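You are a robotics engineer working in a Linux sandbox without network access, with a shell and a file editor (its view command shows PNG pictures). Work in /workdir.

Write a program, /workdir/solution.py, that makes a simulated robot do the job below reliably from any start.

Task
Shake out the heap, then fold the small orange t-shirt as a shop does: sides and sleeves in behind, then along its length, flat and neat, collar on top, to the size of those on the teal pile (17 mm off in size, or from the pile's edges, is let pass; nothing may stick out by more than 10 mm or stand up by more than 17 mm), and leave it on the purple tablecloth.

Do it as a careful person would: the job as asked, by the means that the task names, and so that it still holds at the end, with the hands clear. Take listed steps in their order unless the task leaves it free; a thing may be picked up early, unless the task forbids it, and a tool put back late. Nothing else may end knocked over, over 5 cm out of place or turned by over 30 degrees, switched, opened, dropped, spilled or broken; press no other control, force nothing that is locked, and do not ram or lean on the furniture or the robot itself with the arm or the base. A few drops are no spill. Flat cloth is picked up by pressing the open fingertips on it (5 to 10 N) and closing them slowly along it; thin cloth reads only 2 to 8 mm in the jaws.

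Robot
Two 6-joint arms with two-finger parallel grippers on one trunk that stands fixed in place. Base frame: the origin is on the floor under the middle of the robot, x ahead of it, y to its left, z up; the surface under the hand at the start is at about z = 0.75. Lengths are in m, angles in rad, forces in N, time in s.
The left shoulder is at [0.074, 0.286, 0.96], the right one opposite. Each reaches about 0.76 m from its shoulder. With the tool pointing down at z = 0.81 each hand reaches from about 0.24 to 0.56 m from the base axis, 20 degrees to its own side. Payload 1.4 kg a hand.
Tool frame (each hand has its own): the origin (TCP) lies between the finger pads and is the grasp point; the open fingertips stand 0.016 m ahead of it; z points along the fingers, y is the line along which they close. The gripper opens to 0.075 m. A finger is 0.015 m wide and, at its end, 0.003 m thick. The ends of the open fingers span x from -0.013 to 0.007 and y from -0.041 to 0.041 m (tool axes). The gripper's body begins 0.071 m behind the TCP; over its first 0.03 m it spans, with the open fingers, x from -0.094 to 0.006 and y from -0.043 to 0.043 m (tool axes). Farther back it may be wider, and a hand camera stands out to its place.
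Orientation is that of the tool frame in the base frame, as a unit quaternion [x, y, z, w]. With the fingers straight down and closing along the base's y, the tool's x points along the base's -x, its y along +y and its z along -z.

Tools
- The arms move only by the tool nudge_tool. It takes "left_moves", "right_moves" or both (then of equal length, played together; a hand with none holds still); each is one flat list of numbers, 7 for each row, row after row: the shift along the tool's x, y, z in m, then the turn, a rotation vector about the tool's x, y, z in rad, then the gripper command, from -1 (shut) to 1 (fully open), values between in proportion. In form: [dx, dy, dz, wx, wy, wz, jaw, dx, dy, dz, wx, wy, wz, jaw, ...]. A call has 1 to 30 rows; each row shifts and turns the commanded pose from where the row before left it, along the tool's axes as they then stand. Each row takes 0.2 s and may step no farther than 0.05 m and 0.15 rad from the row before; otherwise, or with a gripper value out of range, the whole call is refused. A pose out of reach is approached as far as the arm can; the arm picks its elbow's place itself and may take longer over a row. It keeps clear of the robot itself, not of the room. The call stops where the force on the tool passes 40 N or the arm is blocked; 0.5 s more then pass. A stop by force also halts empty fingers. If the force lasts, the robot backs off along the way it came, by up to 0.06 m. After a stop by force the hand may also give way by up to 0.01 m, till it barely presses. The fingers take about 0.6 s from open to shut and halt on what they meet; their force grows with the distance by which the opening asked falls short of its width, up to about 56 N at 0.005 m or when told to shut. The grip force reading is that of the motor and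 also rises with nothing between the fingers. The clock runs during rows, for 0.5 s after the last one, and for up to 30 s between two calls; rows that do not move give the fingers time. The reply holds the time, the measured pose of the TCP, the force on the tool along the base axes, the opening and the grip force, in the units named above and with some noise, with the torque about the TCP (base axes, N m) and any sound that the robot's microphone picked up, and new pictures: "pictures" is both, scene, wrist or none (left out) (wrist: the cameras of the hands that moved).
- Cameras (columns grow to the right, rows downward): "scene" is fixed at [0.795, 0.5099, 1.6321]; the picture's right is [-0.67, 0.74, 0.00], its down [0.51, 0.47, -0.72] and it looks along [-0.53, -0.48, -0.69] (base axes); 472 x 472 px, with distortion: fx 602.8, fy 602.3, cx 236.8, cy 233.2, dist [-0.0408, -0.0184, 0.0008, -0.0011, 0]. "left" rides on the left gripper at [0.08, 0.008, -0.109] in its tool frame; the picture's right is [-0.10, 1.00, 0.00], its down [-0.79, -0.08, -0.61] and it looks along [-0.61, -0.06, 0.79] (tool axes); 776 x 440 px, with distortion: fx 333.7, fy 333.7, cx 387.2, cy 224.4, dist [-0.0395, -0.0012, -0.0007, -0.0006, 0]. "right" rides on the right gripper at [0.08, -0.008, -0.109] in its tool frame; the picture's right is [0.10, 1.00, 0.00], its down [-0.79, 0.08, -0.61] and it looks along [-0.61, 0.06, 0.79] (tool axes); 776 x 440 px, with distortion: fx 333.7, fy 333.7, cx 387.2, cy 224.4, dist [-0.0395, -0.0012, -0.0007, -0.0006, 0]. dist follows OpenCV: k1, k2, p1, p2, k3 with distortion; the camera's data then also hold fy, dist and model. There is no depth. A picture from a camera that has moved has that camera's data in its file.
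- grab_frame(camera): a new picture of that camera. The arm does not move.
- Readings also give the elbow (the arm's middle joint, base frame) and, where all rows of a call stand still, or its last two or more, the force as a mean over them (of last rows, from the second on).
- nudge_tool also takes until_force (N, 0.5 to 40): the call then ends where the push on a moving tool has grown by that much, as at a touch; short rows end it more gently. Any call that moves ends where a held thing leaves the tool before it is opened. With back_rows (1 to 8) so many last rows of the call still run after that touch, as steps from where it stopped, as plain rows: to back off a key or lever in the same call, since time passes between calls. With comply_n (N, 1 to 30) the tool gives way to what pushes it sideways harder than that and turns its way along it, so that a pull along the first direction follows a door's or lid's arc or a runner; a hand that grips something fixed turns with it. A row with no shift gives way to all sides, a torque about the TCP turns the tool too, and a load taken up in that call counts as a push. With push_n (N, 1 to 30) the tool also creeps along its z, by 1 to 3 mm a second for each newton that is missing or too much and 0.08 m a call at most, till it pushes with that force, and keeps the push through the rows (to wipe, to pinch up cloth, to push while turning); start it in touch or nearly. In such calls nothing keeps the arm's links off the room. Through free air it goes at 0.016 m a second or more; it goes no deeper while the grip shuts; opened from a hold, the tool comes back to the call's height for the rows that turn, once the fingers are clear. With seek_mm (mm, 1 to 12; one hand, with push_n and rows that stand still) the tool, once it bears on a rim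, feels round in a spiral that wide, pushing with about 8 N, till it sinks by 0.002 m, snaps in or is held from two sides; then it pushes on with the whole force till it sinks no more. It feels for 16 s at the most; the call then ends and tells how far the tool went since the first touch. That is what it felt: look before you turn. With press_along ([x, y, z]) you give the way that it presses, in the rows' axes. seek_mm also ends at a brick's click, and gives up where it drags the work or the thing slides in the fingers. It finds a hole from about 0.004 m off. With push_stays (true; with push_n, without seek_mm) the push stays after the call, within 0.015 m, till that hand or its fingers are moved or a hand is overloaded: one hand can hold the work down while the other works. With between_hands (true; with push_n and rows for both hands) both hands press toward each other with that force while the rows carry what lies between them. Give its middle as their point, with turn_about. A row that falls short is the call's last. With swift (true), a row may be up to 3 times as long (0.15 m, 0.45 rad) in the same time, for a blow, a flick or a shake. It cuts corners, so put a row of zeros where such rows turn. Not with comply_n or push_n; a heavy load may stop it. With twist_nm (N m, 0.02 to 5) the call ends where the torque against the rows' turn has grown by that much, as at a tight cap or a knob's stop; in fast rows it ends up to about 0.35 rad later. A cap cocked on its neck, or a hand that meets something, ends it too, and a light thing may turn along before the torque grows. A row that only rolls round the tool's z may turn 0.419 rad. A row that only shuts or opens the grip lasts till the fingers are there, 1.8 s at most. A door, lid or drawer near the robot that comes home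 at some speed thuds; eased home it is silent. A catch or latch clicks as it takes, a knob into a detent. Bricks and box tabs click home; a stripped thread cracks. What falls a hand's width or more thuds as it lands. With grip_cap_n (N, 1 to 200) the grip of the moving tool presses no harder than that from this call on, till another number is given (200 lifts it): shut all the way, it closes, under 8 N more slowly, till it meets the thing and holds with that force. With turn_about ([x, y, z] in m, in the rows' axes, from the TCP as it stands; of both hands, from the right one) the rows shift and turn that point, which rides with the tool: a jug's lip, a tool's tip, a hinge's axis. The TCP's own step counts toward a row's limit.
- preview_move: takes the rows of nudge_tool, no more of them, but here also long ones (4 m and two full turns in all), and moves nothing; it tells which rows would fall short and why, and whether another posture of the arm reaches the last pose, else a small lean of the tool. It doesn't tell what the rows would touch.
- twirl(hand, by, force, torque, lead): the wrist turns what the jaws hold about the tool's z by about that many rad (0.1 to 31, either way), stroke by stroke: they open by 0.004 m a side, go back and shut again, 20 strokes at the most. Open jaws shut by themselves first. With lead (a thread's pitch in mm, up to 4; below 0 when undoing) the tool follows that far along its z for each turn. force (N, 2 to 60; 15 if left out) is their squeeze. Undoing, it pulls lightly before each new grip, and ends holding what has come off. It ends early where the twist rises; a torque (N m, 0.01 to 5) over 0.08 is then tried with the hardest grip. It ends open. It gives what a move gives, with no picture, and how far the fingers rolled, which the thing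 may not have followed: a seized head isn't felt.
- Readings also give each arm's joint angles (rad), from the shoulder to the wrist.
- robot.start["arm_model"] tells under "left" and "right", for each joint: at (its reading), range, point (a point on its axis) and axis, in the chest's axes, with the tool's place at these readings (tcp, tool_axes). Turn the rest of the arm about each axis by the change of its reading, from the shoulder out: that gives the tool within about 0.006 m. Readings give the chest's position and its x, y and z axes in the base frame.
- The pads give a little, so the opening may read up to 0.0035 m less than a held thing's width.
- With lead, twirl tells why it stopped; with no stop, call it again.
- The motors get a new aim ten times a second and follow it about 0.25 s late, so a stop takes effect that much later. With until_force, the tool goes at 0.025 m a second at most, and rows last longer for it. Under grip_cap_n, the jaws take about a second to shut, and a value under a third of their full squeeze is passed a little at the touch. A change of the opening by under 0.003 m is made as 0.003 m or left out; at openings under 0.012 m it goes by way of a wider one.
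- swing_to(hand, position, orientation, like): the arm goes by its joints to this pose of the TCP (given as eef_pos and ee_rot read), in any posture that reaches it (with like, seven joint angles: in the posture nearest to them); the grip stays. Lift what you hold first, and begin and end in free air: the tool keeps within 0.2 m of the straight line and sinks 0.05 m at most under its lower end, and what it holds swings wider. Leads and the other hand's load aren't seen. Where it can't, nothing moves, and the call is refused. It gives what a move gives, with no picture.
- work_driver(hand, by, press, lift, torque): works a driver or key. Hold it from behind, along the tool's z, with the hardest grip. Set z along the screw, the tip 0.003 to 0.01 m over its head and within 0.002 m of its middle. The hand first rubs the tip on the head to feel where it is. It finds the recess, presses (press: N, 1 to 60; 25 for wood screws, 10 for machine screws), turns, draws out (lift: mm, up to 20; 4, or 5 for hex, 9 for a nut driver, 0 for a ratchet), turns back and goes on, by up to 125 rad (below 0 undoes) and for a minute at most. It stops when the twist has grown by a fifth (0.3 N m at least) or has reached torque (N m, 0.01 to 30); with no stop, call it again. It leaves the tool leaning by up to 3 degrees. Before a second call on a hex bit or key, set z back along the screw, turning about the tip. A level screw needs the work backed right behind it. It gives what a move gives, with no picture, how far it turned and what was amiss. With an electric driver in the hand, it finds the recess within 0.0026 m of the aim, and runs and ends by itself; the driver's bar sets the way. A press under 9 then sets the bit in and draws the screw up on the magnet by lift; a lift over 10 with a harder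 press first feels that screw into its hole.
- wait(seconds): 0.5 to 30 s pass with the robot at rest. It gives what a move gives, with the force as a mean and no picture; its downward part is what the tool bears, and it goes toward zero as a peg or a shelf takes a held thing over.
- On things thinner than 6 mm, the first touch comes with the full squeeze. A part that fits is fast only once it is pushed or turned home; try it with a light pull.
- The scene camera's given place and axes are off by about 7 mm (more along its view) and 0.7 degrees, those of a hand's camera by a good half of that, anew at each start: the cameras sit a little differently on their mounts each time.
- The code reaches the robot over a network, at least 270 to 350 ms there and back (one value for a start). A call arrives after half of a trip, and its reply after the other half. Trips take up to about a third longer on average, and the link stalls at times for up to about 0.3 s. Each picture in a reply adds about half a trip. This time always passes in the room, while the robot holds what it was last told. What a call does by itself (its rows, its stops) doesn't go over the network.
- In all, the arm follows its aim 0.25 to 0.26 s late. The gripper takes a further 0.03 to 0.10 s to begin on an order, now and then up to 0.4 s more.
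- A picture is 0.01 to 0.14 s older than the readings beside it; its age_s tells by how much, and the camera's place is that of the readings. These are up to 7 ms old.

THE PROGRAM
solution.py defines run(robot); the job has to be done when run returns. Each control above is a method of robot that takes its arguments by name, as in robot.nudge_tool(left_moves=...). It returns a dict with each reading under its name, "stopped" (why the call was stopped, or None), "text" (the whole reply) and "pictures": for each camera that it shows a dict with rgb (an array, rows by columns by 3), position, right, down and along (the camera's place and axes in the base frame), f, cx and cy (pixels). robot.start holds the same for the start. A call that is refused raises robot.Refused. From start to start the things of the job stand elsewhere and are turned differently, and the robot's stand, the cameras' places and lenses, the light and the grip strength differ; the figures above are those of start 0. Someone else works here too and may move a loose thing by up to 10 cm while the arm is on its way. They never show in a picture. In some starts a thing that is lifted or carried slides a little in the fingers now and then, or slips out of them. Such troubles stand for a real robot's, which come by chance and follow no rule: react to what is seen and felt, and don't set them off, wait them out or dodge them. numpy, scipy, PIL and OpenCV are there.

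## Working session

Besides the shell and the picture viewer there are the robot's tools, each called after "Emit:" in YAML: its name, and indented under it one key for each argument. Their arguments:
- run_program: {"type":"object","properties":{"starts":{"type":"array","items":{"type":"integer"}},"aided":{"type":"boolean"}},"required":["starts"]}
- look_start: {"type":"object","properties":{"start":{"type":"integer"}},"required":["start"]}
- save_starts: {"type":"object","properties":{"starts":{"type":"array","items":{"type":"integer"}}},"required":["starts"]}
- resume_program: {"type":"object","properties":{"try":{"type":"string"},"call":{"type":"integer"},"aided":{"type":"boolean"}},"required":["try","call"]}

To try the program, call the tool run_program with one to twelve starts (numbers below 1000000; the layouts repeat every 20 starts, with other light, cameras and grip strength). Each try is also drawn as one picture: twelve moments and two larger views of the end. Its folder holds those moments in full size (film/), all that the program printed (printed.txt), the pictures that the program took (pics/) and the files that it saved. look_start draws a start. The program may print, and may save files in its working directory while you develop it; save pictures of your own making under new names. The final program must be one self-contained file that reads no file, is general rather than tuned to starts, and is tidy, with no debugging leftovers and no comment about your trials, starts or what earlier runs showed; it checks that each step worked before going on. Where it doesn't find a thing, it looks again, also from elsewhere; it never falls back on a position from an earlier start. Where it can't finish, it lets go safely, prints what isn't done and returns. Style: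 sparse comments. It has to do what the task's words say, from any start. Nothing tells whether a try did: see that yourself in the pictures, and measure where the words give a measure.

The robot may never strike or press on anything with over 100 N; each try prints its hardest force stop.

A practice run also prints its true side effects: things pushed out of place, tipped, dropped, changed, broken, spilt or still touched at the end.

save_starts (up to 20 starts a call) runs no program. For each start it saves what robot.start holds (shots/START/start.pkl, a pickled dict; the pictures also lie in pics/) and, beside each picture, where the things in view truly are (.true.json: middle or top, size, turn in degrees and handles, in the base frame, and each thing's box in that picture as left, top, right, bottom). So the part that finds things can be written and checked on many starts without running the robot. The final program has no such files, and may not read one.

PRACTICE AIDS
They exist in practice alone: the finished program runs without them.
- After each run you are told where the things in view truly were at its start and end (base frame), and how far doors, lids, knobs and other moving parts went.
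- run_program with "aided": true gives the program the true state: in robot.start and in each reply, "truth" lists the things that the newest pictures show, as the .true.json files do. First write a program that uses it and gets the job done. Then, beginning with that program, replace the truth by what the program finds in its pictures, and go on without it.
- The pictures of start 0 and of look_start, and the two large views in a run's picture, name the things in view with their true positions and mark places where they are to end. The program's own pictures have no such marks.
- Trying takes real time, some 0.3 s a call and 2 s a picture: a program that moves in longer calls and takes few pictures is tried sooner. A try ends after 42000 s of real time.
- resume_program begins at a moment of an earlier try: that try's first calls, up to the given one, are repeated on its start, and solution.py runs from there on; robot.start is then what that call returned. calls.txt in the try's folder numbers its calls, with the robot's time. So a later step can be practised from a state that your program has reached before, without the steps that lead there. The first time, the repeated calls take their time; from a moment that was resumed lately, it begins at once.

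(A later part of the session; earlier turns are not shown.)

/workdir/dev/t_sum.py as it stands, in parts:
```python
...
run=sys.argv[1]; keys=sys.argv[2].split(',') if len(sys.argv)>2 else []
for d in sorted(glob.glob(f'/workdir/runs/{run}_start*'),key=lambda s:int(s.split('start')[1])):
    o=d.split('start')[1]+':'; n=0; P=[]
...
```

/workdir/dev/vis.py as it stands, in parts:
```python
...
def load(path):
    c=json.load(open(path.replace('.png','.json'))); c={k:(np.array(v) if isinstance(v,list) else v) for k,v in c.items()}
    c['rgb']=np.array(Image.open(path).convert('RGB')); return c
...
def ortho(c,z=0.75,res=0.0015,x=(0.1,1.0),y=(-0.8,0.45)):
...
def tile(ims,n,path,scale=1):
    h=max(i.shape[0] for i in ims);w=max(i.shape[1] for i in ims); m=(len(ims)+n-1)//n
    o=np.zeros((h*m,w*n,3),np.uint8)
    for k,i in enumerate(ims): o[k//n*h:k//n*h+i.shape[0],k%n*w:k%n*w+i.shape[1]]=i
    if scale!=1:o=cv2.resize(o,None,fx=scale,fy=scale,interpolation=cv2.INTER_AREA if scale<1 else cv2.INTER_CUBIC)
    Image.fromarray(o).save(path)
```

Emit:
run_program:
  starts: [200,201,202,203,204,205,206,207,208,209,210,211]
  aided: false

```text
start 200: the program ran to its end; ended at 847 s after 337 calls; force stops 0; side effects: none; picture: runs/027_start200/film.png
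truly, at the start (base frame, m): purple tablecloth top [0.48, -0.14, 0.75], turned -90.0 degrees; small orange t-shirt middle [0.365, 0.132, 0.784], its own corners (two of the hem, then the upper outer ends) [[0.435, 0.139, 0.752], [0.377, 0.129, 0.751], [0.331, 0.229, 0.751], [0.417, 0.056, 0.751]], the middle of its top edge [0.277, 0.154, 0.752], 20% lying open; folded teal t-shirt middle [0.713, 0.12, 0.781], turned -107.0 degrees; folded teal t-shirt middle [0.709, 0.113, 0.76], turned -110.0 degrees
truly, at the end (base frame, m): purple tablecloth top [0.48, -0.14, 0.75], turned -90.0 degrees; small orange t-shirt middle [0.336, 0.066, 0.761], its own corners (two of the hem, then the upper outer ends) [[0.296, 0.151, 0.765], [0.344, 0.147, 0.759], [0.286, 0.099, 0.759], [0.382, 0.107, 0.766]], the middle of its top edge [0.339, 0.181, 0.752], 27% lying open
truly, parts that move: perfume bottle trigger turns from 0 (shut) to 16 (open) degrees: -0 at the start, -0 to -0 on the way, -0 at the end
Folded to 188 x 234 mm, sticking out by 5 mm and standing up by 7 mm; those on the pile are 185 x 227 mm.
The shirt is folded.

start 201: the program ran to its end; ended at 1713 s after 662 calls; force stops 0; side effects: none; picture: runs/027_start201/film.png
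truly, at the start (base frame, m): purple tablecloth top [0.48, -0.14, 0.75], turned -90.0 degrees; small orange t-shirt middle [0.365, 0.132, 0.784], its own corners (two of the hem, then the upper outer ends) [[0.435, 0.139, 0.752], [0.377, 0.129, 0.751], [0.331, 0.229, 0.751], [0.417, 0.056, 0.751]], the middle of its top edge [0.277, 0.154, 0.752], 20% lying open
truly, at the end (base frame, m): purple tablecloth top [0.48, -0.14, 0.75], turned -90.0 degrees; small orange t-shirt middle [0.318, 0.072, 0.761], its own corners (two of the hem, then the upper outer ends) [[0.283, 0.156, 0.755], [0.334, 0.147, 0.759], [0.256, 0.119, 0.76], [0.354, 0.11, 0.764]], the middle of its top edge [0.32, 0.189, 0.752], 28% lying open
truly, parts that move: perfume bottle trigger turns from 0 (shut) to 16 (open) degrees: -0 at the start, -0 to -0 on the way, -0 at the end
Folded to 201 x 244 mm, sticking out by 5 mm and standing up by 10 mm; those on the pile are 186 x 228 mm.
Folded to 194 x 235 mm, sticking out by 5 mm and standing up by 10 mm; those on the pile are 186 x 228 mm.
The shirt is folded.

start 202: the program ran to its end; ended at 639 s after 250 calls; force stops 0; side effects: none; picture: runs/027_start202/film.png
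truly, at the start (base frame, m): purple tablecloth top [0.48, -0.14, 0.75], turned -90.0 degrees; small orange t-shirt middle [0.365, 0.132, 0.784], its own corners (two of the hem, then the upper outer ends) [[0.435, 0.139, 0.752], [0.377, 0.129, 0.751], [0.331, 0.229, 0.751], [0.417, 0.056, 0.751]], the middle of its top edge [0.277, 0.154, 0.752], 20% lying open
truly, at the end (base frame, m): purple tablecloth top [0.48, -0.14, 0.75], turned -90.0 degrees; small orange t-shirt middle [0.324, 0.06, 0.761], its own corners (two of the hem, then the upper outer ends) [[0.267, 0.15, 0.758], [0.353, 0.142, 0.759], [0.273, 0.101, 0.758], [0.358, 0.076, 0.766]], the middle of its top edge [0.325, 0.173, 0.752], 28% lying open
truly, parts that move: perfume bottle trigger turns from 0 (shut) to 16 (open) degrees: -0 at the start, -0 to -0 on the way, -0 at the end
Folded to 193 x 229 mm, sticking out by 3 mm and standing up by 7 mm; those on the pile are 183 x 229 mm.
The shirt is folded.

start 203: the program ran to its end; ended at 1419 s after 566 calls; force stops 0; side effects: none; picture: runs/027_start203/film.png
truly, at the start (base frame, m): purple tablecloth top [0.48, -0.14, 0.75], turned -90.0 degrees; small orange t-shirt middle [0.365, 0.132, 0.784], its own corners (two of the hem, then the upper outer ends) [[0.435, 0.139, 0.752], [0.377, 0.129, 0.751], [0.331, 0.229, 0.751], [0.417, 0.056, 0.751]], the middle of its top edge [0.277, 0.154, 0.752], 20% lying open; folded teal t-shirt middle [0.702, 0.141, 0.781], turned -97.0 degrees; folded teal t-shirt middle [0.7, 0.127, 0.76], turned -99.0 degrees
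truly, at the end (base frame, m): purple tablecloth top [0.48, -0.14, 0.75], turned -90.0 degrees; small orange t-shirt middle [0.322, 0.071, 0.761], its own corners (two of the hem, then the upper outer ends) [[0.291, 0.152, 0.759], [0.34, 0.157, 0.759], [0.284, 0.107, 0.759], [0.352, 0.123, 0.765]], the middle of its top edge [0.308, 0.185, 0.752], 29% lying open
truly, parts that move: perfume bottle trigger turns from 0 (shut) to 16 (open) degrees: -0 at the start, -0 to -0 on the way, -0 at the end
Folded to 206 x 231 mm, sticking out by 8 mm and standing up by 6 mm; those on the pile are 187 x 230 mm.
The shirt is folded.

start 204: the program ran to its end; ended at 653 s after 268 calls; force stops 0; side effects: none; picture: runs/027_start204/film.png
truly, at the start (base frame, m): purple tablecloth top [0.48, -0.14, 0.75], turned -90.0 degrees; small orange t-shirt middle [0.375, 0.148, 0.784], its own corners (two of the hem, then the upper outer ends) [[0.305, 0.14, 0.752], [0.363, 0.151, 0.751], [0.409, 0.051, 0.751], [0.323, 0.224, 0.751]], the middle of its top edge [0.463, 0.126, 0.752], 19% lying open; folded teal t-shirt middle [0.686, 0.072, 0.781], turned -62.0 degrees; folded teal t-shirt middle [0.688, 0.06, 0.76], turned -64.0 degrees
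truly, at the end (base frame, m): purple tablecloth top [0.48, -0.14, 0.75], turned -90.0 degrees; small orange t-shirt middle [0.312, 0.059, 0.763], its own corners (two of the hem, then the upper outer ends) [[0.296, 0.139, 0.757], [0.335, 0.142, 0.762], [0.272, 0.092, 0.759], [0.35, 0.092, 0.769]], the middle of its top edge [0.318, 0.17, 0.752], 28% lying open
Folded to 191 x 229 mm, sticking out by 4 mm and standing up by 9 mm; those on the pile are 186 x 227 mm.
The shirt is folded.

start 205: the program ran to its end; ended at 778 s after 308 calls; force stops 0; side effects: none; picture: runs/027_start205/film.png
truly, at the start (base frame, m): purple tablecloth top [0.48, -0.14, 0.75], turned -90.0 degrees; small orange t-shirt middle [0.365, 0.132, 0.784], its own corners (two of the hem, then the upper outer ends) [[0.435, 0.139, 0.752], [0.377, 0.129, 0.751], [0.331, 0.229, 0.751], [0.417, 0.056, 0.751]], the middle of its top edge [0.277, 0.154, 0.752], 20% lying open; folded teal t-shirt middle [0.661, 0.133, 0.781], turned -110.0 degrees; folded teal t-shirt middle [0.656, 0.129, 0.76], turned -113.0 degrees
truly, at the end (base frame, m): purple tablecloth top [0.48, -0.14, 0.75], turned -90.0 degrees; small orange t-shirt middle [0.331, 0.056, 0.761], its own corners (two of the hem, then the upper outer ends) [[0.304, 0.144, 0.758], [0.349, 0.14, 0.762], [0.272, 0.103, 0.759], [0.38, 0.098, 0.765]], the middle of its top edge [0.34, 0.17, 0.752], 28% lying open
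truly, parts that move: perfume bottle trigger turns from 0 (shut) to 16 (open) degrees: -0 at the start, -0 to -0 on the way, -0 at the end
Folded to 189 x 231 mm, sticking out by 6 mm and standing up by 7 mm; those on the pile are 185 x 225 mm.
The shirt is folded.

start 206: the program ran to its end; ended at 481 s after 194 calls; force stops 0; side effects: none; picture: runs/027_start206/film.png
truly, at the start (base frame, m): purple tablecloth top [0.48, -0.14, 0.75], turned -90.0 degrees; small orange t-shirt middle [0.375, 0.148, 0.784], its own corners (two of the hem, then the upper outer ends) [[0.305, 0.14, 0.752], [0.363, 0.151, 0.751], [0.409, 0.051, 0.751], [0.323, 0.224, 0.751]], the middle of its top edge [0.463, 0.126, 0.752], 19% lying open; folded teal t-shirt middle [0.664, 0.122, 0.781], turned -77.0 degrees; folded teal t-shirt middle [0.666, 0.12, 0.76], turned -79.0 degrees
truly, at the end (base frame, m): purple tablecloth top [0.48, -0.14, 0.75], turned -90.0 degrees; small orange t-shirt middle [0.326, 0.058, 0.762], its own corners (two of the hem, then the upper outer ends) [[0.286, 0.163, 0.756], [0.356, 0.151, 0.766], [0.291, 0.053, 0.76], [0.372, 0.074, 0.764]], the middle of its top edge [0.343, 0.164, 0.763], 25% lying open
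truly, parts that move: perfume bottle trigger turns from 0 (shut) to 16 (open) degrees: -0 at the start, -0 to -0 on the way, -0 at the end
Folded to 185 x 223 mm, sticking out by 3 mm and standing up by 9 mm; those on the pile are 182 x 227 mm.
The shirt is folded.

start 207: the program ran to its end; ended at 464 s after 180 calls; force stops 0; side effects: none; picture: runs/027_start207/film.png
truly, at the start (base frame, m): purple tablecloth top [0.48, -0.14, 0.75], turned -90.0 degrees; small orange t-shirt middle [0.365, 0.132, 0.784], its own corners (two of the hem, then the upper outer ends) [[0.435, 0.139, 0.752], [0.377, 0.129, 0.751], [0.331, 0.229, 0.751], [0.417, 0.056, 0.751]], the middle of its top edge [0.277, 0.154, 0.752], 20% lying open
truly, at the end (base frame, m): purple tablecloth top [0.48, -0.14, 0.75], turned -90.0 degrees; small orange t-shirt middle [0.339, 0.063, 0.762], its own corners (two of the hem, then the upper outer ends) [[0.306, 0.156, 0.757], [0.381, 0.148, 0.757], [0.306, 0.068, 0.762], [0.38, 0.095, 0.766]], the middle of its top edge [0.337, 0.176, 0.752], 28% lying open
truly, parts that move: perfume bottle trigger turns from 0 (shut) to 16 (open) degrees: -0 at the start, -0 to -0 on the way, -0 at the end
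Folded to 201 x 228 mm, sticking out by 3 mm and standing up by 9 mm; those on the pile are 185 x 229 mm.
The shirt is folded.

start 208: the program ran to its end; ended at 462 s after 180 calls; force stops 0; side effects: none; picture: runs/027_start208/film.png
truly, at the start (base frame, m): purple tablecloth top [0.48, -0.14, 0.75], turned -90.0 degrees; small orange t-shirt middle [0.375, 0.148, 0.784], its own corners (two of the hem, then the upper outer ends) [[0.305, 0.14, 0.752], [0.363, 0.151, 0.751], [0.409, 0.051, 0.751], [0.323, 0.224, 0.751]], the middle of its top edge [0.463, 0.126, 0.752], 19% lying open
truly, at the end (base frame, m): purple tablecloth top [0.48, -0.14, 0.75], turned -90.0 degrees; small orange t-shirt middle [0.31, 0.069, 0.763], its own corners (two of the hem, then the upper outer ends) [[0.288, 0.156, 0.757], [0.344, 0.154, 0.763], [0.275, 0.065, 0.759], [0.355, 0.104, 0.77]], the middle of its top edge [0.321, 0.183, 0.752], 28% lying open
truly, parts that move: perfume bottle trigger turns from 0 (shut) to 16 (open) degrees: -0 at the start, -0 to -0 on the way, -0 at the end
Folded to 187 x 233 mm, sticking out by 3 mm and standing up by 9 mm; those on the pile are 183 x 228 mm.
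The shirt is folded.

start 209: the program ran to its end; ended at 1453 s after 579 calls; force stops 0; side effects: none; picture: runs/027_start209/film.png
truly, at the start (base frame, m): purple tablecloth top [0.48, -0.14, 0.75], turned -90.0 degrees; small orange t-shirt middle [0.365, 0.132, 0.784], its own corners (two of the hem, then the upper outer ends) [[0.435, 0.139, 0.752], [0.377, 0.129, 0.751], [0.331, 0.229, 0.751], [0.417, 0.056, 0.751]], the middle of its top edge [0.277, 0.154, 0.752], 20% lying open
truly, at the end (base frame, m): purple tablecloth top [0.48, -0.14, 0.75], turned -90.0 degrees; small orange t-shirt middle [0.325, 0.071, 0.761], its own corners (two of the hem, then the upper outer ends) [[0.314, 0.139, 0.757], [0.383, 0.146, 0.76], [0.293, 0.107, 0.759], [0.372, 0.114, 0.767]], the middle of its top edge [0.334, 0.187, 0.752], 30% lying open
truly, parts that move: perfume bottle trigger turns from 0 (shut) to 16 (open) degrees: -0 at the start, -0 to -0 on the way, -0 at the end
Folded to 203 x 237 mm, sticking out by 3 mm and standing up by 5 mm; those on the pile are 184 x 228 mm.
Folded to 197 x 236 mm, sticking out by 3 mm and standing up by 7 mm; those on the pile are 184 x 228 mm.
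The shirt is folded.

start 210: the program ran to its end; ended at 509 s after 195 calls; force stops 0; side effects: none; picture: runs/027_start210/film.png
truly, at the start (base frame, m): purple tablecloth top [0.48, -0.14, 0.75], turned -90.0 degrees; small orange t-shirt middle [0.375, 0.148, 0.784], its own corners (two of the hem, then the upper outer ends) [[0.305, 0.14, 0.752], [0.363, 0.151, 0.751], [0.409, 0.051, 0.751], [0.323, 0.224, 0.751]], the middle of its top edge [0.463, 0.126, 0.752], 19% lying open
truly, at the end (base frame, m): purple tablecloth top [0.48, -0.14, 0.75], turned -90.0 degrees; small orange t-shirt middle [0.317, 0.065, 0.762], its own corners (two of the hem, then the upper outer ends) [[0.289, 0.146, 0.757], [0.345, 0.137, 0.758], [0.263, 0.099, 0.759], [0.354, 0.107, 0.764]], the middle of its top edge [0.333, 0.181, 0.752], 28% lying open
truly, parts that move: perfume bottle trigger turns from 0 (shut) to 16 (open) degrees: -0 at the start, -0 to -0 on the way, -0 at the end
Folded to 195 x 234 mm, sticking out by 4 mm and standing up by 9 mm; those on the pile are 184 x 226 mm.
The shirt is folded.

start 211: the program ran to its end; ended at 474 s after 191 calls; force stops 0; side effects: none; picture: runs/027_start211/film.png
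truly, at the start (base frame, m): purple tablecloth top [0.48, -0.14, 0.75], turned -90.0 degrees; small orange t-shirt middle [0.375, 0.148, 0.784], its own corners (two of the hem, then the upper outer ends) [[0.305, 0.14, 0.752], [0.363, 0.151, 0.751], [0.409, 0.051, 0.751], [0.323, 0.224, 0.751]], the middle of its top edge [0.463, 0.126, 0.752], 19% lying open; folded teal t-shirt middle [0.669, 0.161, 0.781], turned -76.0 degrees; folded teal t-shirt middle [0.671, 0.159, 0.76], turned -79.0 degrees
truly, at the end (base frame, m): purple tablecloth top [0.48, -0.14, 0.75], turned -90.0 degrees; small orange t-shirt middle [0.335, 0.076, 0.762], its own corners (two of the hem, then the upper outer ends) [[0.307, 0.155, 0.757], [0.371, 0.154, 0.759], [0.287, 0.114, 0.76], [0.373, 0.125, 0.765]], the middle of its top edge [0.325, 0.191, 0.752], 28% lying open
truly, parts that move: perfume bottle trigger turns from 0 (shut) to 16 (open) degrees: -0 at the start, -0 to -0 on the way, -0 at the end
Folded to 194 x 236 mm, sticking out by 5 mm and standing up by 9 mm; those on the pile are 184 x 230 mm.
The shirt is folded.
```

```bash
cd /workdir/runs/027_start203; ls; ls film; ls pics | tail -16; ls pics | wc -l; tail -5 calls.txt | cut -c1-400; cat pics/$(ls pics | grep json | tail -1); cd ..; for d in 027_start2*; do echo $d $(grep -c -i "left the tool" $d/calls.txt) $(grep -c -i "refus" $d/calls.txt) $(grep -c -i "stopp" $d/calls.txt); done; cat /workdir/dev/vis.py
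```

```text
calls.txt
film
film.png
pics
printed.txt
solution.py
00_0s.png
01_56s.png
02_105s.png
03_151s.png
04_223s.png
05_320s.png
06_502s.png
07_698s.png
08_911s.png
09_1069s.png
10_1262s.png
11_1419s.png
605_left.json
605_left.png
606_right.json
606_right.png
613_left.json
613_left.png
614_right.json
614_right.png
616_left.json
616_left.png
617_right.json
617_right.png
621_left.json
621_left.png
622_right.json
622_right.png
318
562 1410.2 s nudge_tool
563 1412.5 s nudge_tool
564 1412.8 s grab_frame
565 1413.7 s grab_frame
566 1419.2 s nudge_tool
{"position": [0.3243, -0.3871, 1.2381], "right": [0.6559, -0.7514, -0.072], "down": [-0.7336, -0.6122, -0.2949], "along": [0.1776, 0.2463, -0.9528], "f": 333.7, "cx": 387.2, "cy": 224.4, "fy": 333.7, "dist": [-0.0395, -0.0012, -0.0007, -0.0006, 0], "model": "radial", "age_s": 0.043}027_start200 0 0 0
027_start201 0 0 0
027_start202 0 0 0
027_start203 0 0 0
027_start204 0 0 0
027_start205 0 0 0
027_start206 0 0 0
027_start207 0 0 0
027_start208 0 0 0
027_start209 0 0 0
027_start210 0 0 0
027_start211 0 0 0
import numpy as np, cv2, json, pickle
from PIL import Image
def load(path):
    c=json.load(open(path.replace('.png','.json'))); c={k:(np.array(v) if isinstance(v,list) else v) for k,v in c.items()}
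    c['rgb']=np.array(Image.open(path).convert('RGB')); return c
def project(c,P):
    q=(np.asarray(P)-c['position'])@np.array([c['right'],c['down'],c['along']]).T
    z=np.maximum(q[...,2],1e-3); x=q[...,0]/z;y=q[...,1]/z; r=np.minimum(x*x+y*y,3.5)
    k1,k2,p1,p2,k3=c['dist']; g=1+k1*r+k2*r*r
    return np.stack([c['f']*(x*g+2*p1*x*y+p2*(r+2*x*x))+c['cx'],c['fy']*(y*g+p1*(r+2*y*y)+2*p2*x*y)+c['cy']],-1)
def ortho(c,z=0.75,res=0.0015,x=(0.1,1.0),y=(-0.8,0.45)):
    X,Y=np.meshgrid(np.arange(x[1],x[0],-res),np.arange(y[1],y[0],-res),indexing='ij')
    uv=project(c,np.stack([X,Y,np.full_like(X,z)],-1)).astype(np.float32)
    im=cv2.remap(c['rgb'],uv[...,0],uv[...,1],cv2.INTER_CUBIC)
    for gx in np.arange(np.ceil(x[0]*10)/10,x[1],0.1):
        for gy in np.arange(np.ceil(y[0]*10)/10,y[1],0.1):
            p=(int((y[1]-gy)/res),int((x[1]-gx)/res)); cv2.circle(im,p,1,(255,255,255),-1)
            if abs(gy)<1e-3 or abs(gx-0.2)<1e-3: cv2.putText(im,f'{gx if abs(gy)<1e-3 else gy:.1f}',p,0,0.35,(255,255,0))
    return im
def tile(ims,n,path,scale=1):
    h=max(i.shape[0] for i in ims);w=max(i.shape[1] for i in ims); m=(len(ims)+n-1)//n
    o=np.zeros((h*m,w*n,3),np.uint8)
    for k,i in enumerate(ims): o[k//n*h:k//n*h+i.shape[0],k%n*w:k%n*w+i.shape[1]]=i
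    if scale!=1:o=cv2.resize(o,None,fx=scale,fy=scale,interpolation=cv2.INTER_AREA if scale<1 else cv2.INTER_CUBIC)
    Image.fromarray(o).save(path)
```

View /workdir/runs/027_start203/film.png

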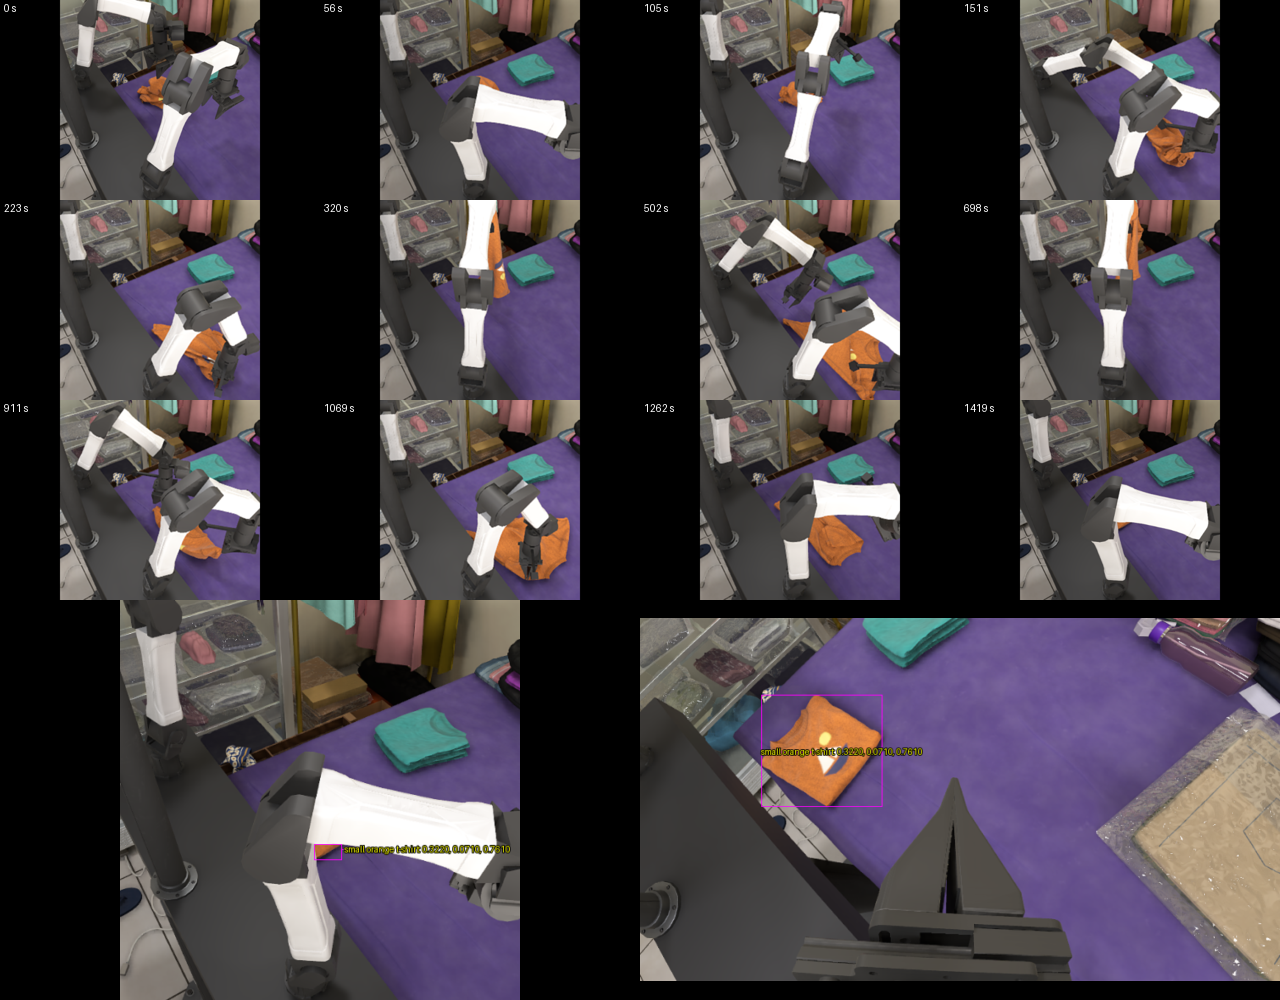

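```bash
cd /workdir/dev; cat > v9.py <<'PY'
import sys,glob
from vis import *
run=sys.argv[1]
ims=[];raw=[]
for d in sorted(glob.glob(f'/workdir/runs/{run}_start*')):
    f=sorted(glob.glob(d+'/pics/*.png'),key=lambda p:int(p.split('/')[-1].split('_')[0]))
    c=load(f[-4])
    im=ortho(c,0.768,0.0007,(0.17,0.50),(-0.10,0.25)); cv2.putText(im,d[-3:],(8,28),0,0.9,(255,255,255),2); ims.append(im)
    r=np.vstack([load(f[-6])['rgb'][:330,140:640],load(f[-3])['rgb'][:330,140:640]]).copy(); cv2.putText(r,d[-3:],(8,28),0,0.9,(255,255,255),2); raw.append(r)
tile(ims,4,f'/workdir/pics/ends_{run}.png'); tile(raw,4,f'/workdir/pics/ends_raw_{run}.png')
PY
python3 v9.py 027
```

```text
(no output)
```

View /workdir/pics/ends_027.png

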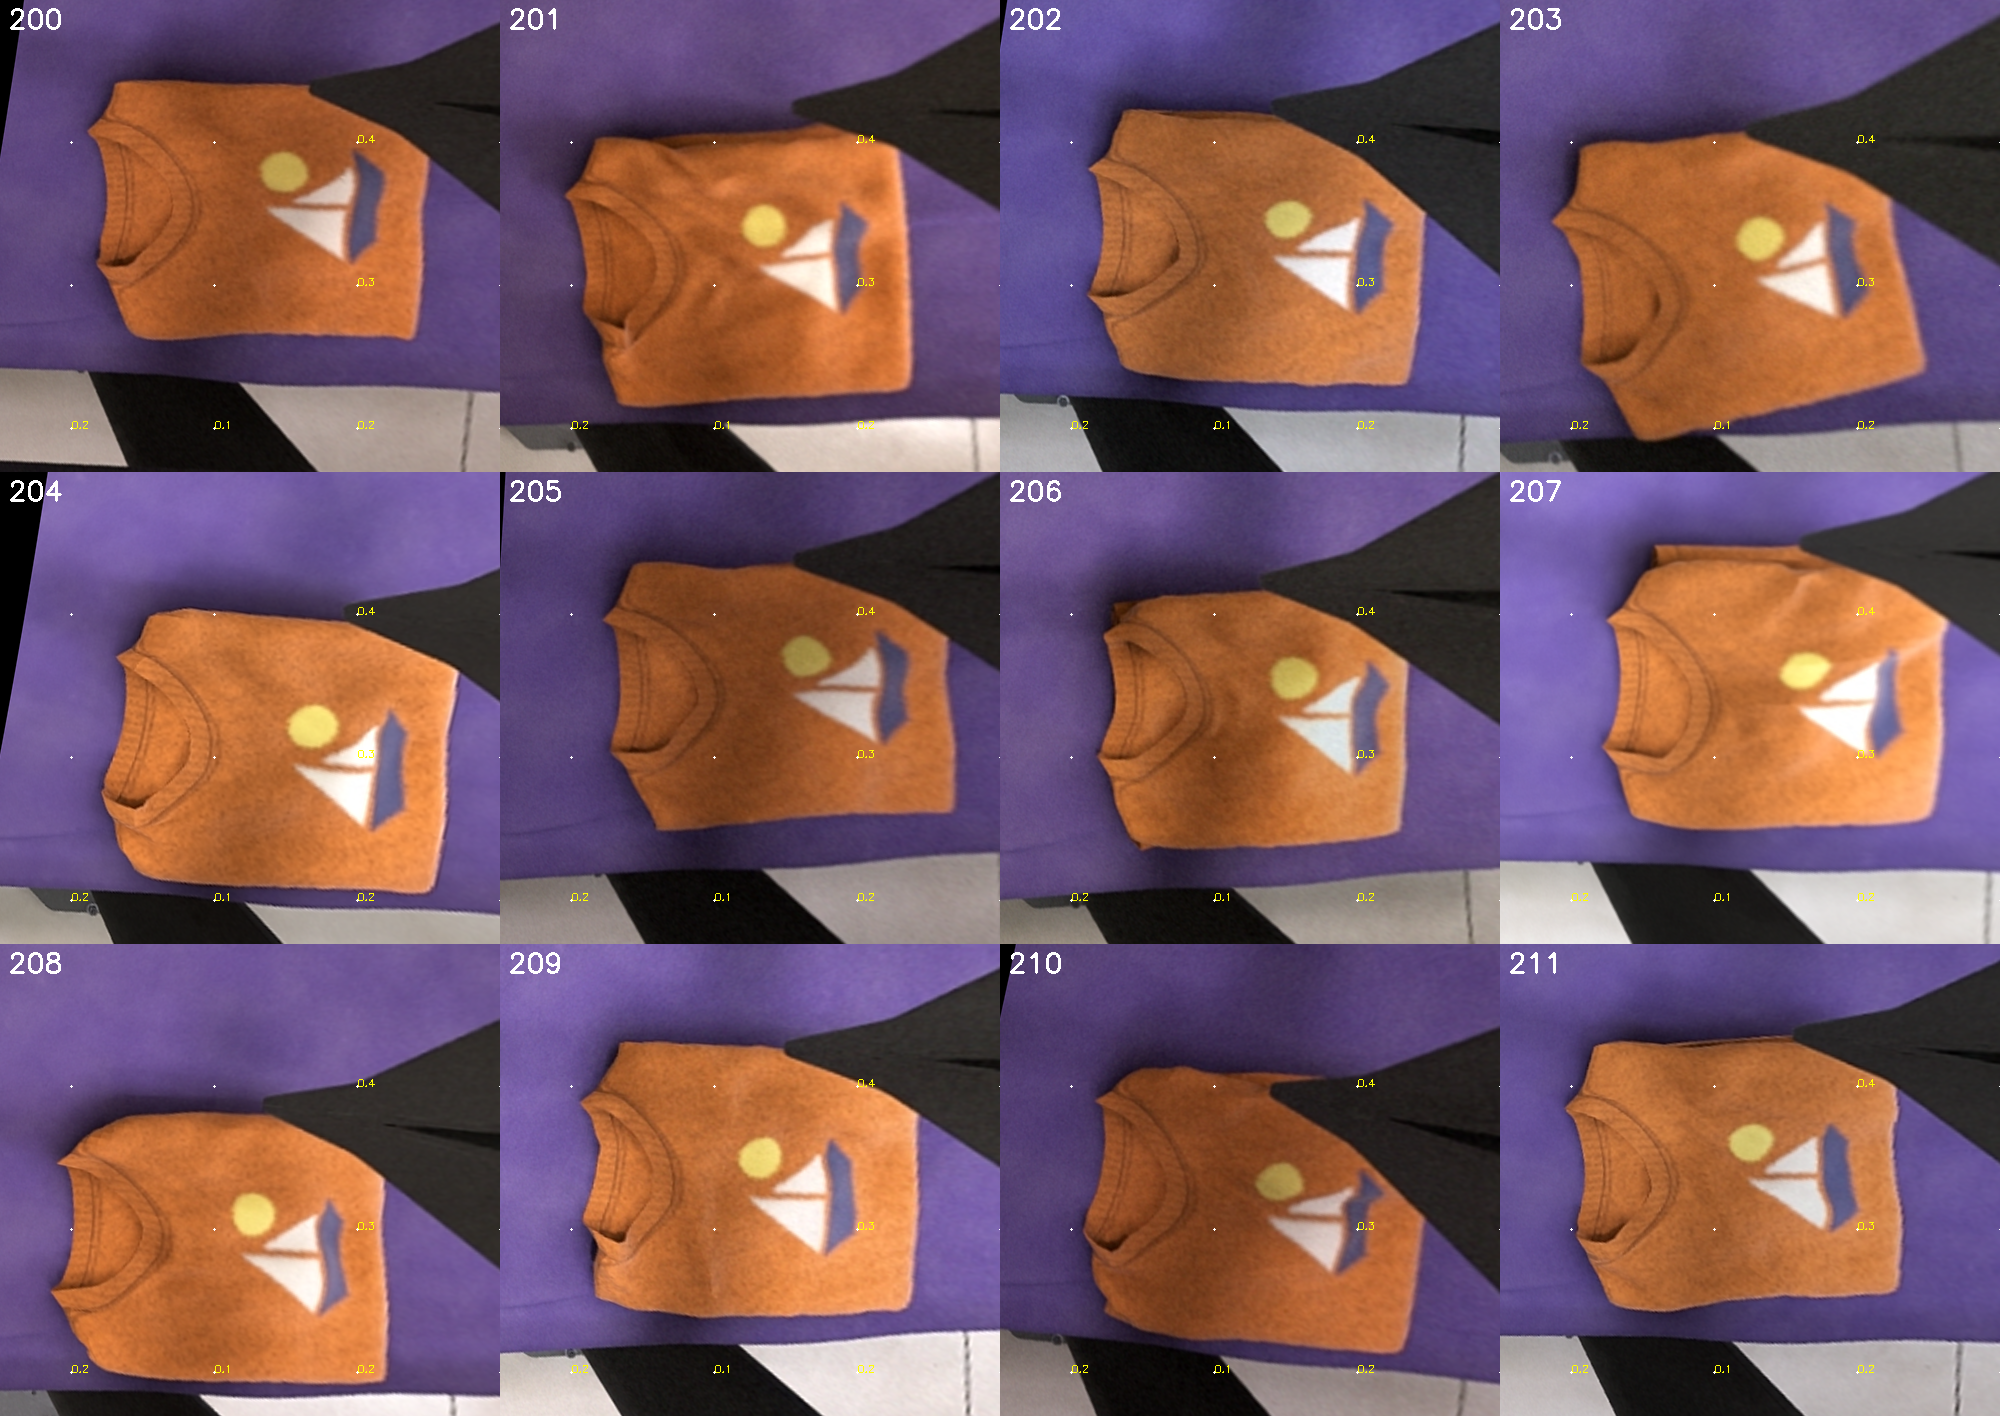

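View /workdir/pics/ends_raw_027.png

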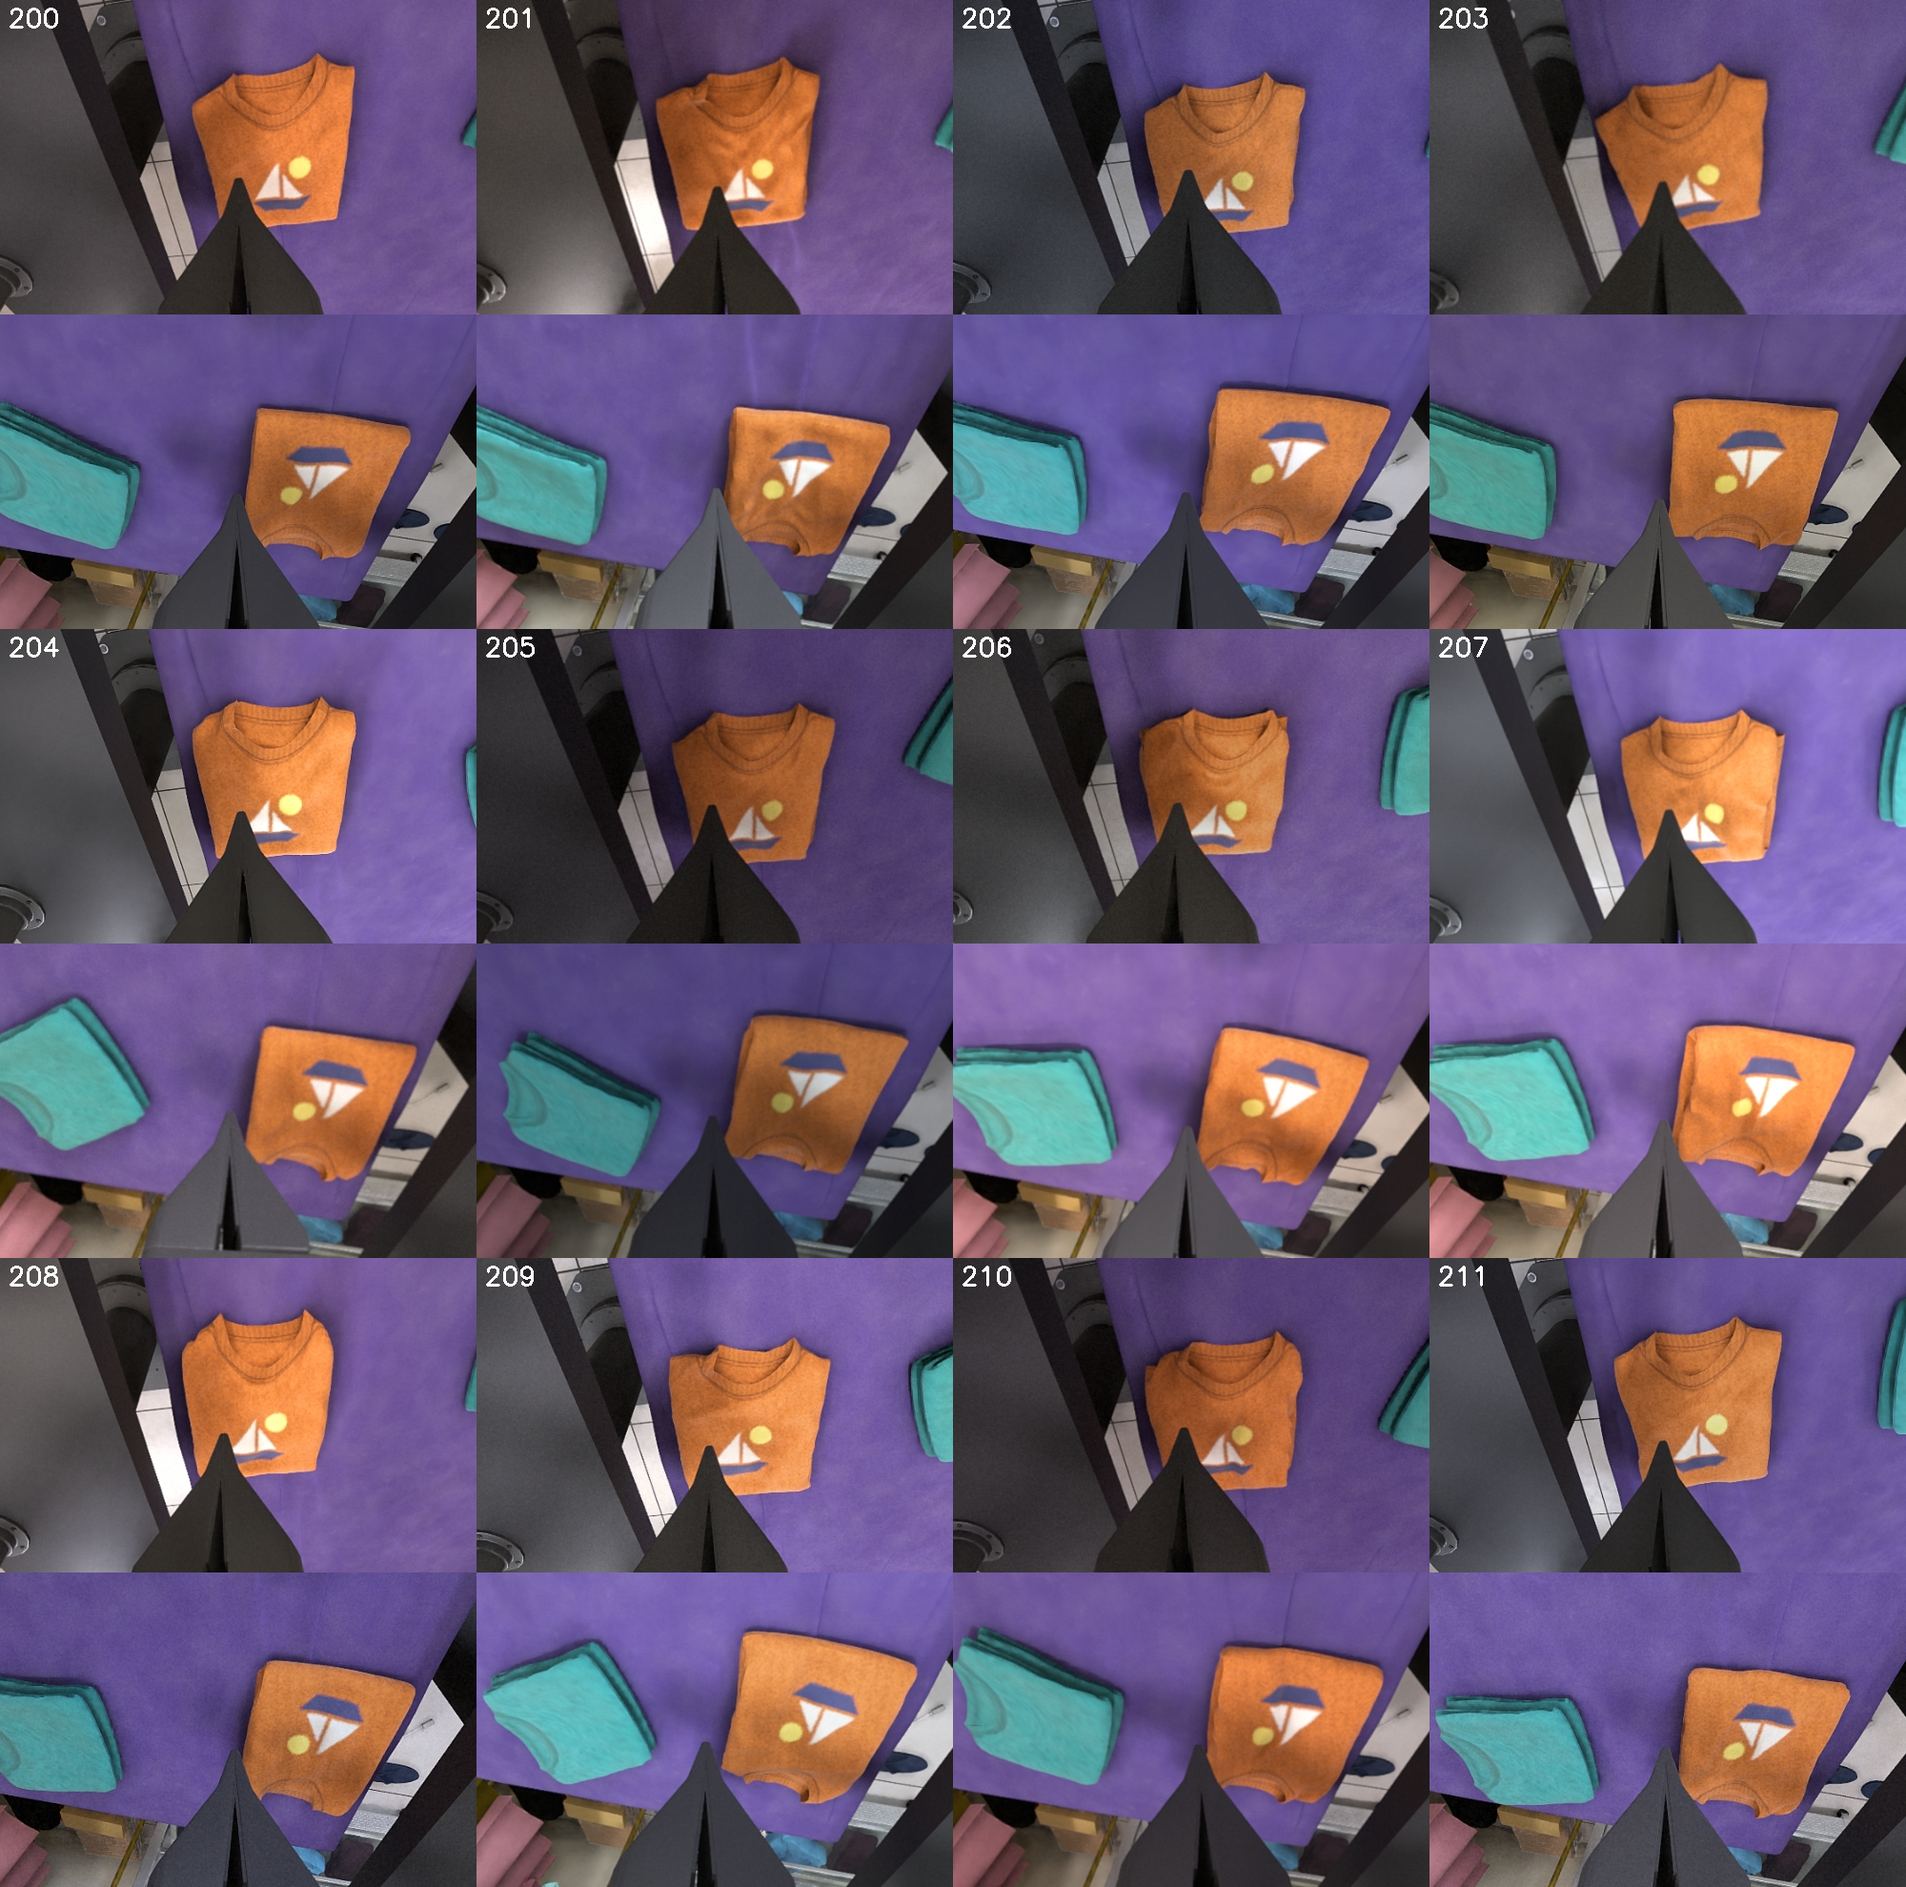

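```bash
cd /workdir; cat shots/3/pics/*right*.true.json | head -120; ls runs/027_start203/pics | head -40; cat runs/027_start203/calls.txt | head -30
```

```text
{"time_s": 0.0, "things": [{"name": "purple tablecloth", "top": [0.48, -0.14, 0.75], "size": [0.91, 0.55], "yaw": -90.0}, {"name": "small orange t-shirt", "centre": [0.365, 0.132, 0.784], "corners": [[0.468, 0.112, 0.762], [0.327, 0.242, 0.758], [0.272, 0.195, 0.779], [0.343, 0.043, 0.757]], "top_z": 0.868, "own_corners": [[0.435, 0.139, 0.752], [0.377, 0.129, 0.751], [0.331, 0.229, 0.751], [0.417, 0.056, 0.751]], "lies_open": 0.2, "neck": [0.277, 0.154, 0.752], "box": [548, 82, 761, 250]}, {"name": "folded teal t-shirt", "centre": [0.702, 0.141, 0.781], "size": [0.189, 0.229, 0.021], "yaw": -97.0, "tilt": 0, "foot_top_z": [0.771, 0.792], "box": [577, 304, 632, 347]}, {"name": "folded teal t-shirt", "centre": [0.7, 0.127, 0.76], "size": [0.189, 0.229, 0.021], "yaw": -99.0, "tilt": 0, "foot_top_z": [0.748, 0.772], "box": [562, 290, 626, 315]}]}000_left.json
000_left.png
000_right.json
000_right.png
000_scene.json
000_scene.png
003_left.json
003_left.png
004_right.json
004_right.png
007_left.json
007_left.png
008_right.json
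008_right.png
010_left.json
010_left.png
011_right.json
011_right.png
014_left.json
014_left.png
015_right.json
015_right.png
017_left.json
017_left.png
018_right.json
018_right.png
021_left.json
021_left.png
022_right.json
022_right.png
024_left.json
024_left.png
025_right.json
025_right.png
028_left.json
028_left.png
029_right.json
029_right.png
034_right.json
034_right.png
1 5.2 s nudge_tool
2 5.6 s grab_frame
3 6.2 s grab_frame
4 13.4 s nudge_tool
5 13.7 s grab_frame
6 14.3 s grab_frame
7 16.8 s nudge_tool
8 17.2 s grab_frame
9 17.8 s grab_frame
10 21.1 s nudge_tool
11 21.4 s grab_frame
12 21.9 s grab_frame
13 24.4 s nudge_tool
14 24.8 s grab_frame
15 25.4 s grab_frame
16 27.7 s nudge_tool
17 28.2 s grab_frame
18 28.8 s grab_frame
19 30.9 s nudge_tool
20 31.3 s grab_frame
21 31.9 s grab_frame
22 44.6 s nudge_tool
23 45.1 s grab_frame
24 45.8 s grab_frame
25 56.1 s nudge_tool
26 62.9 s nudge_tool
27 63.2 s grab_frame
28 65.4 s nudge_tool
29 67.0 s nudge_tool
30 69.0 s nudge_tool
```

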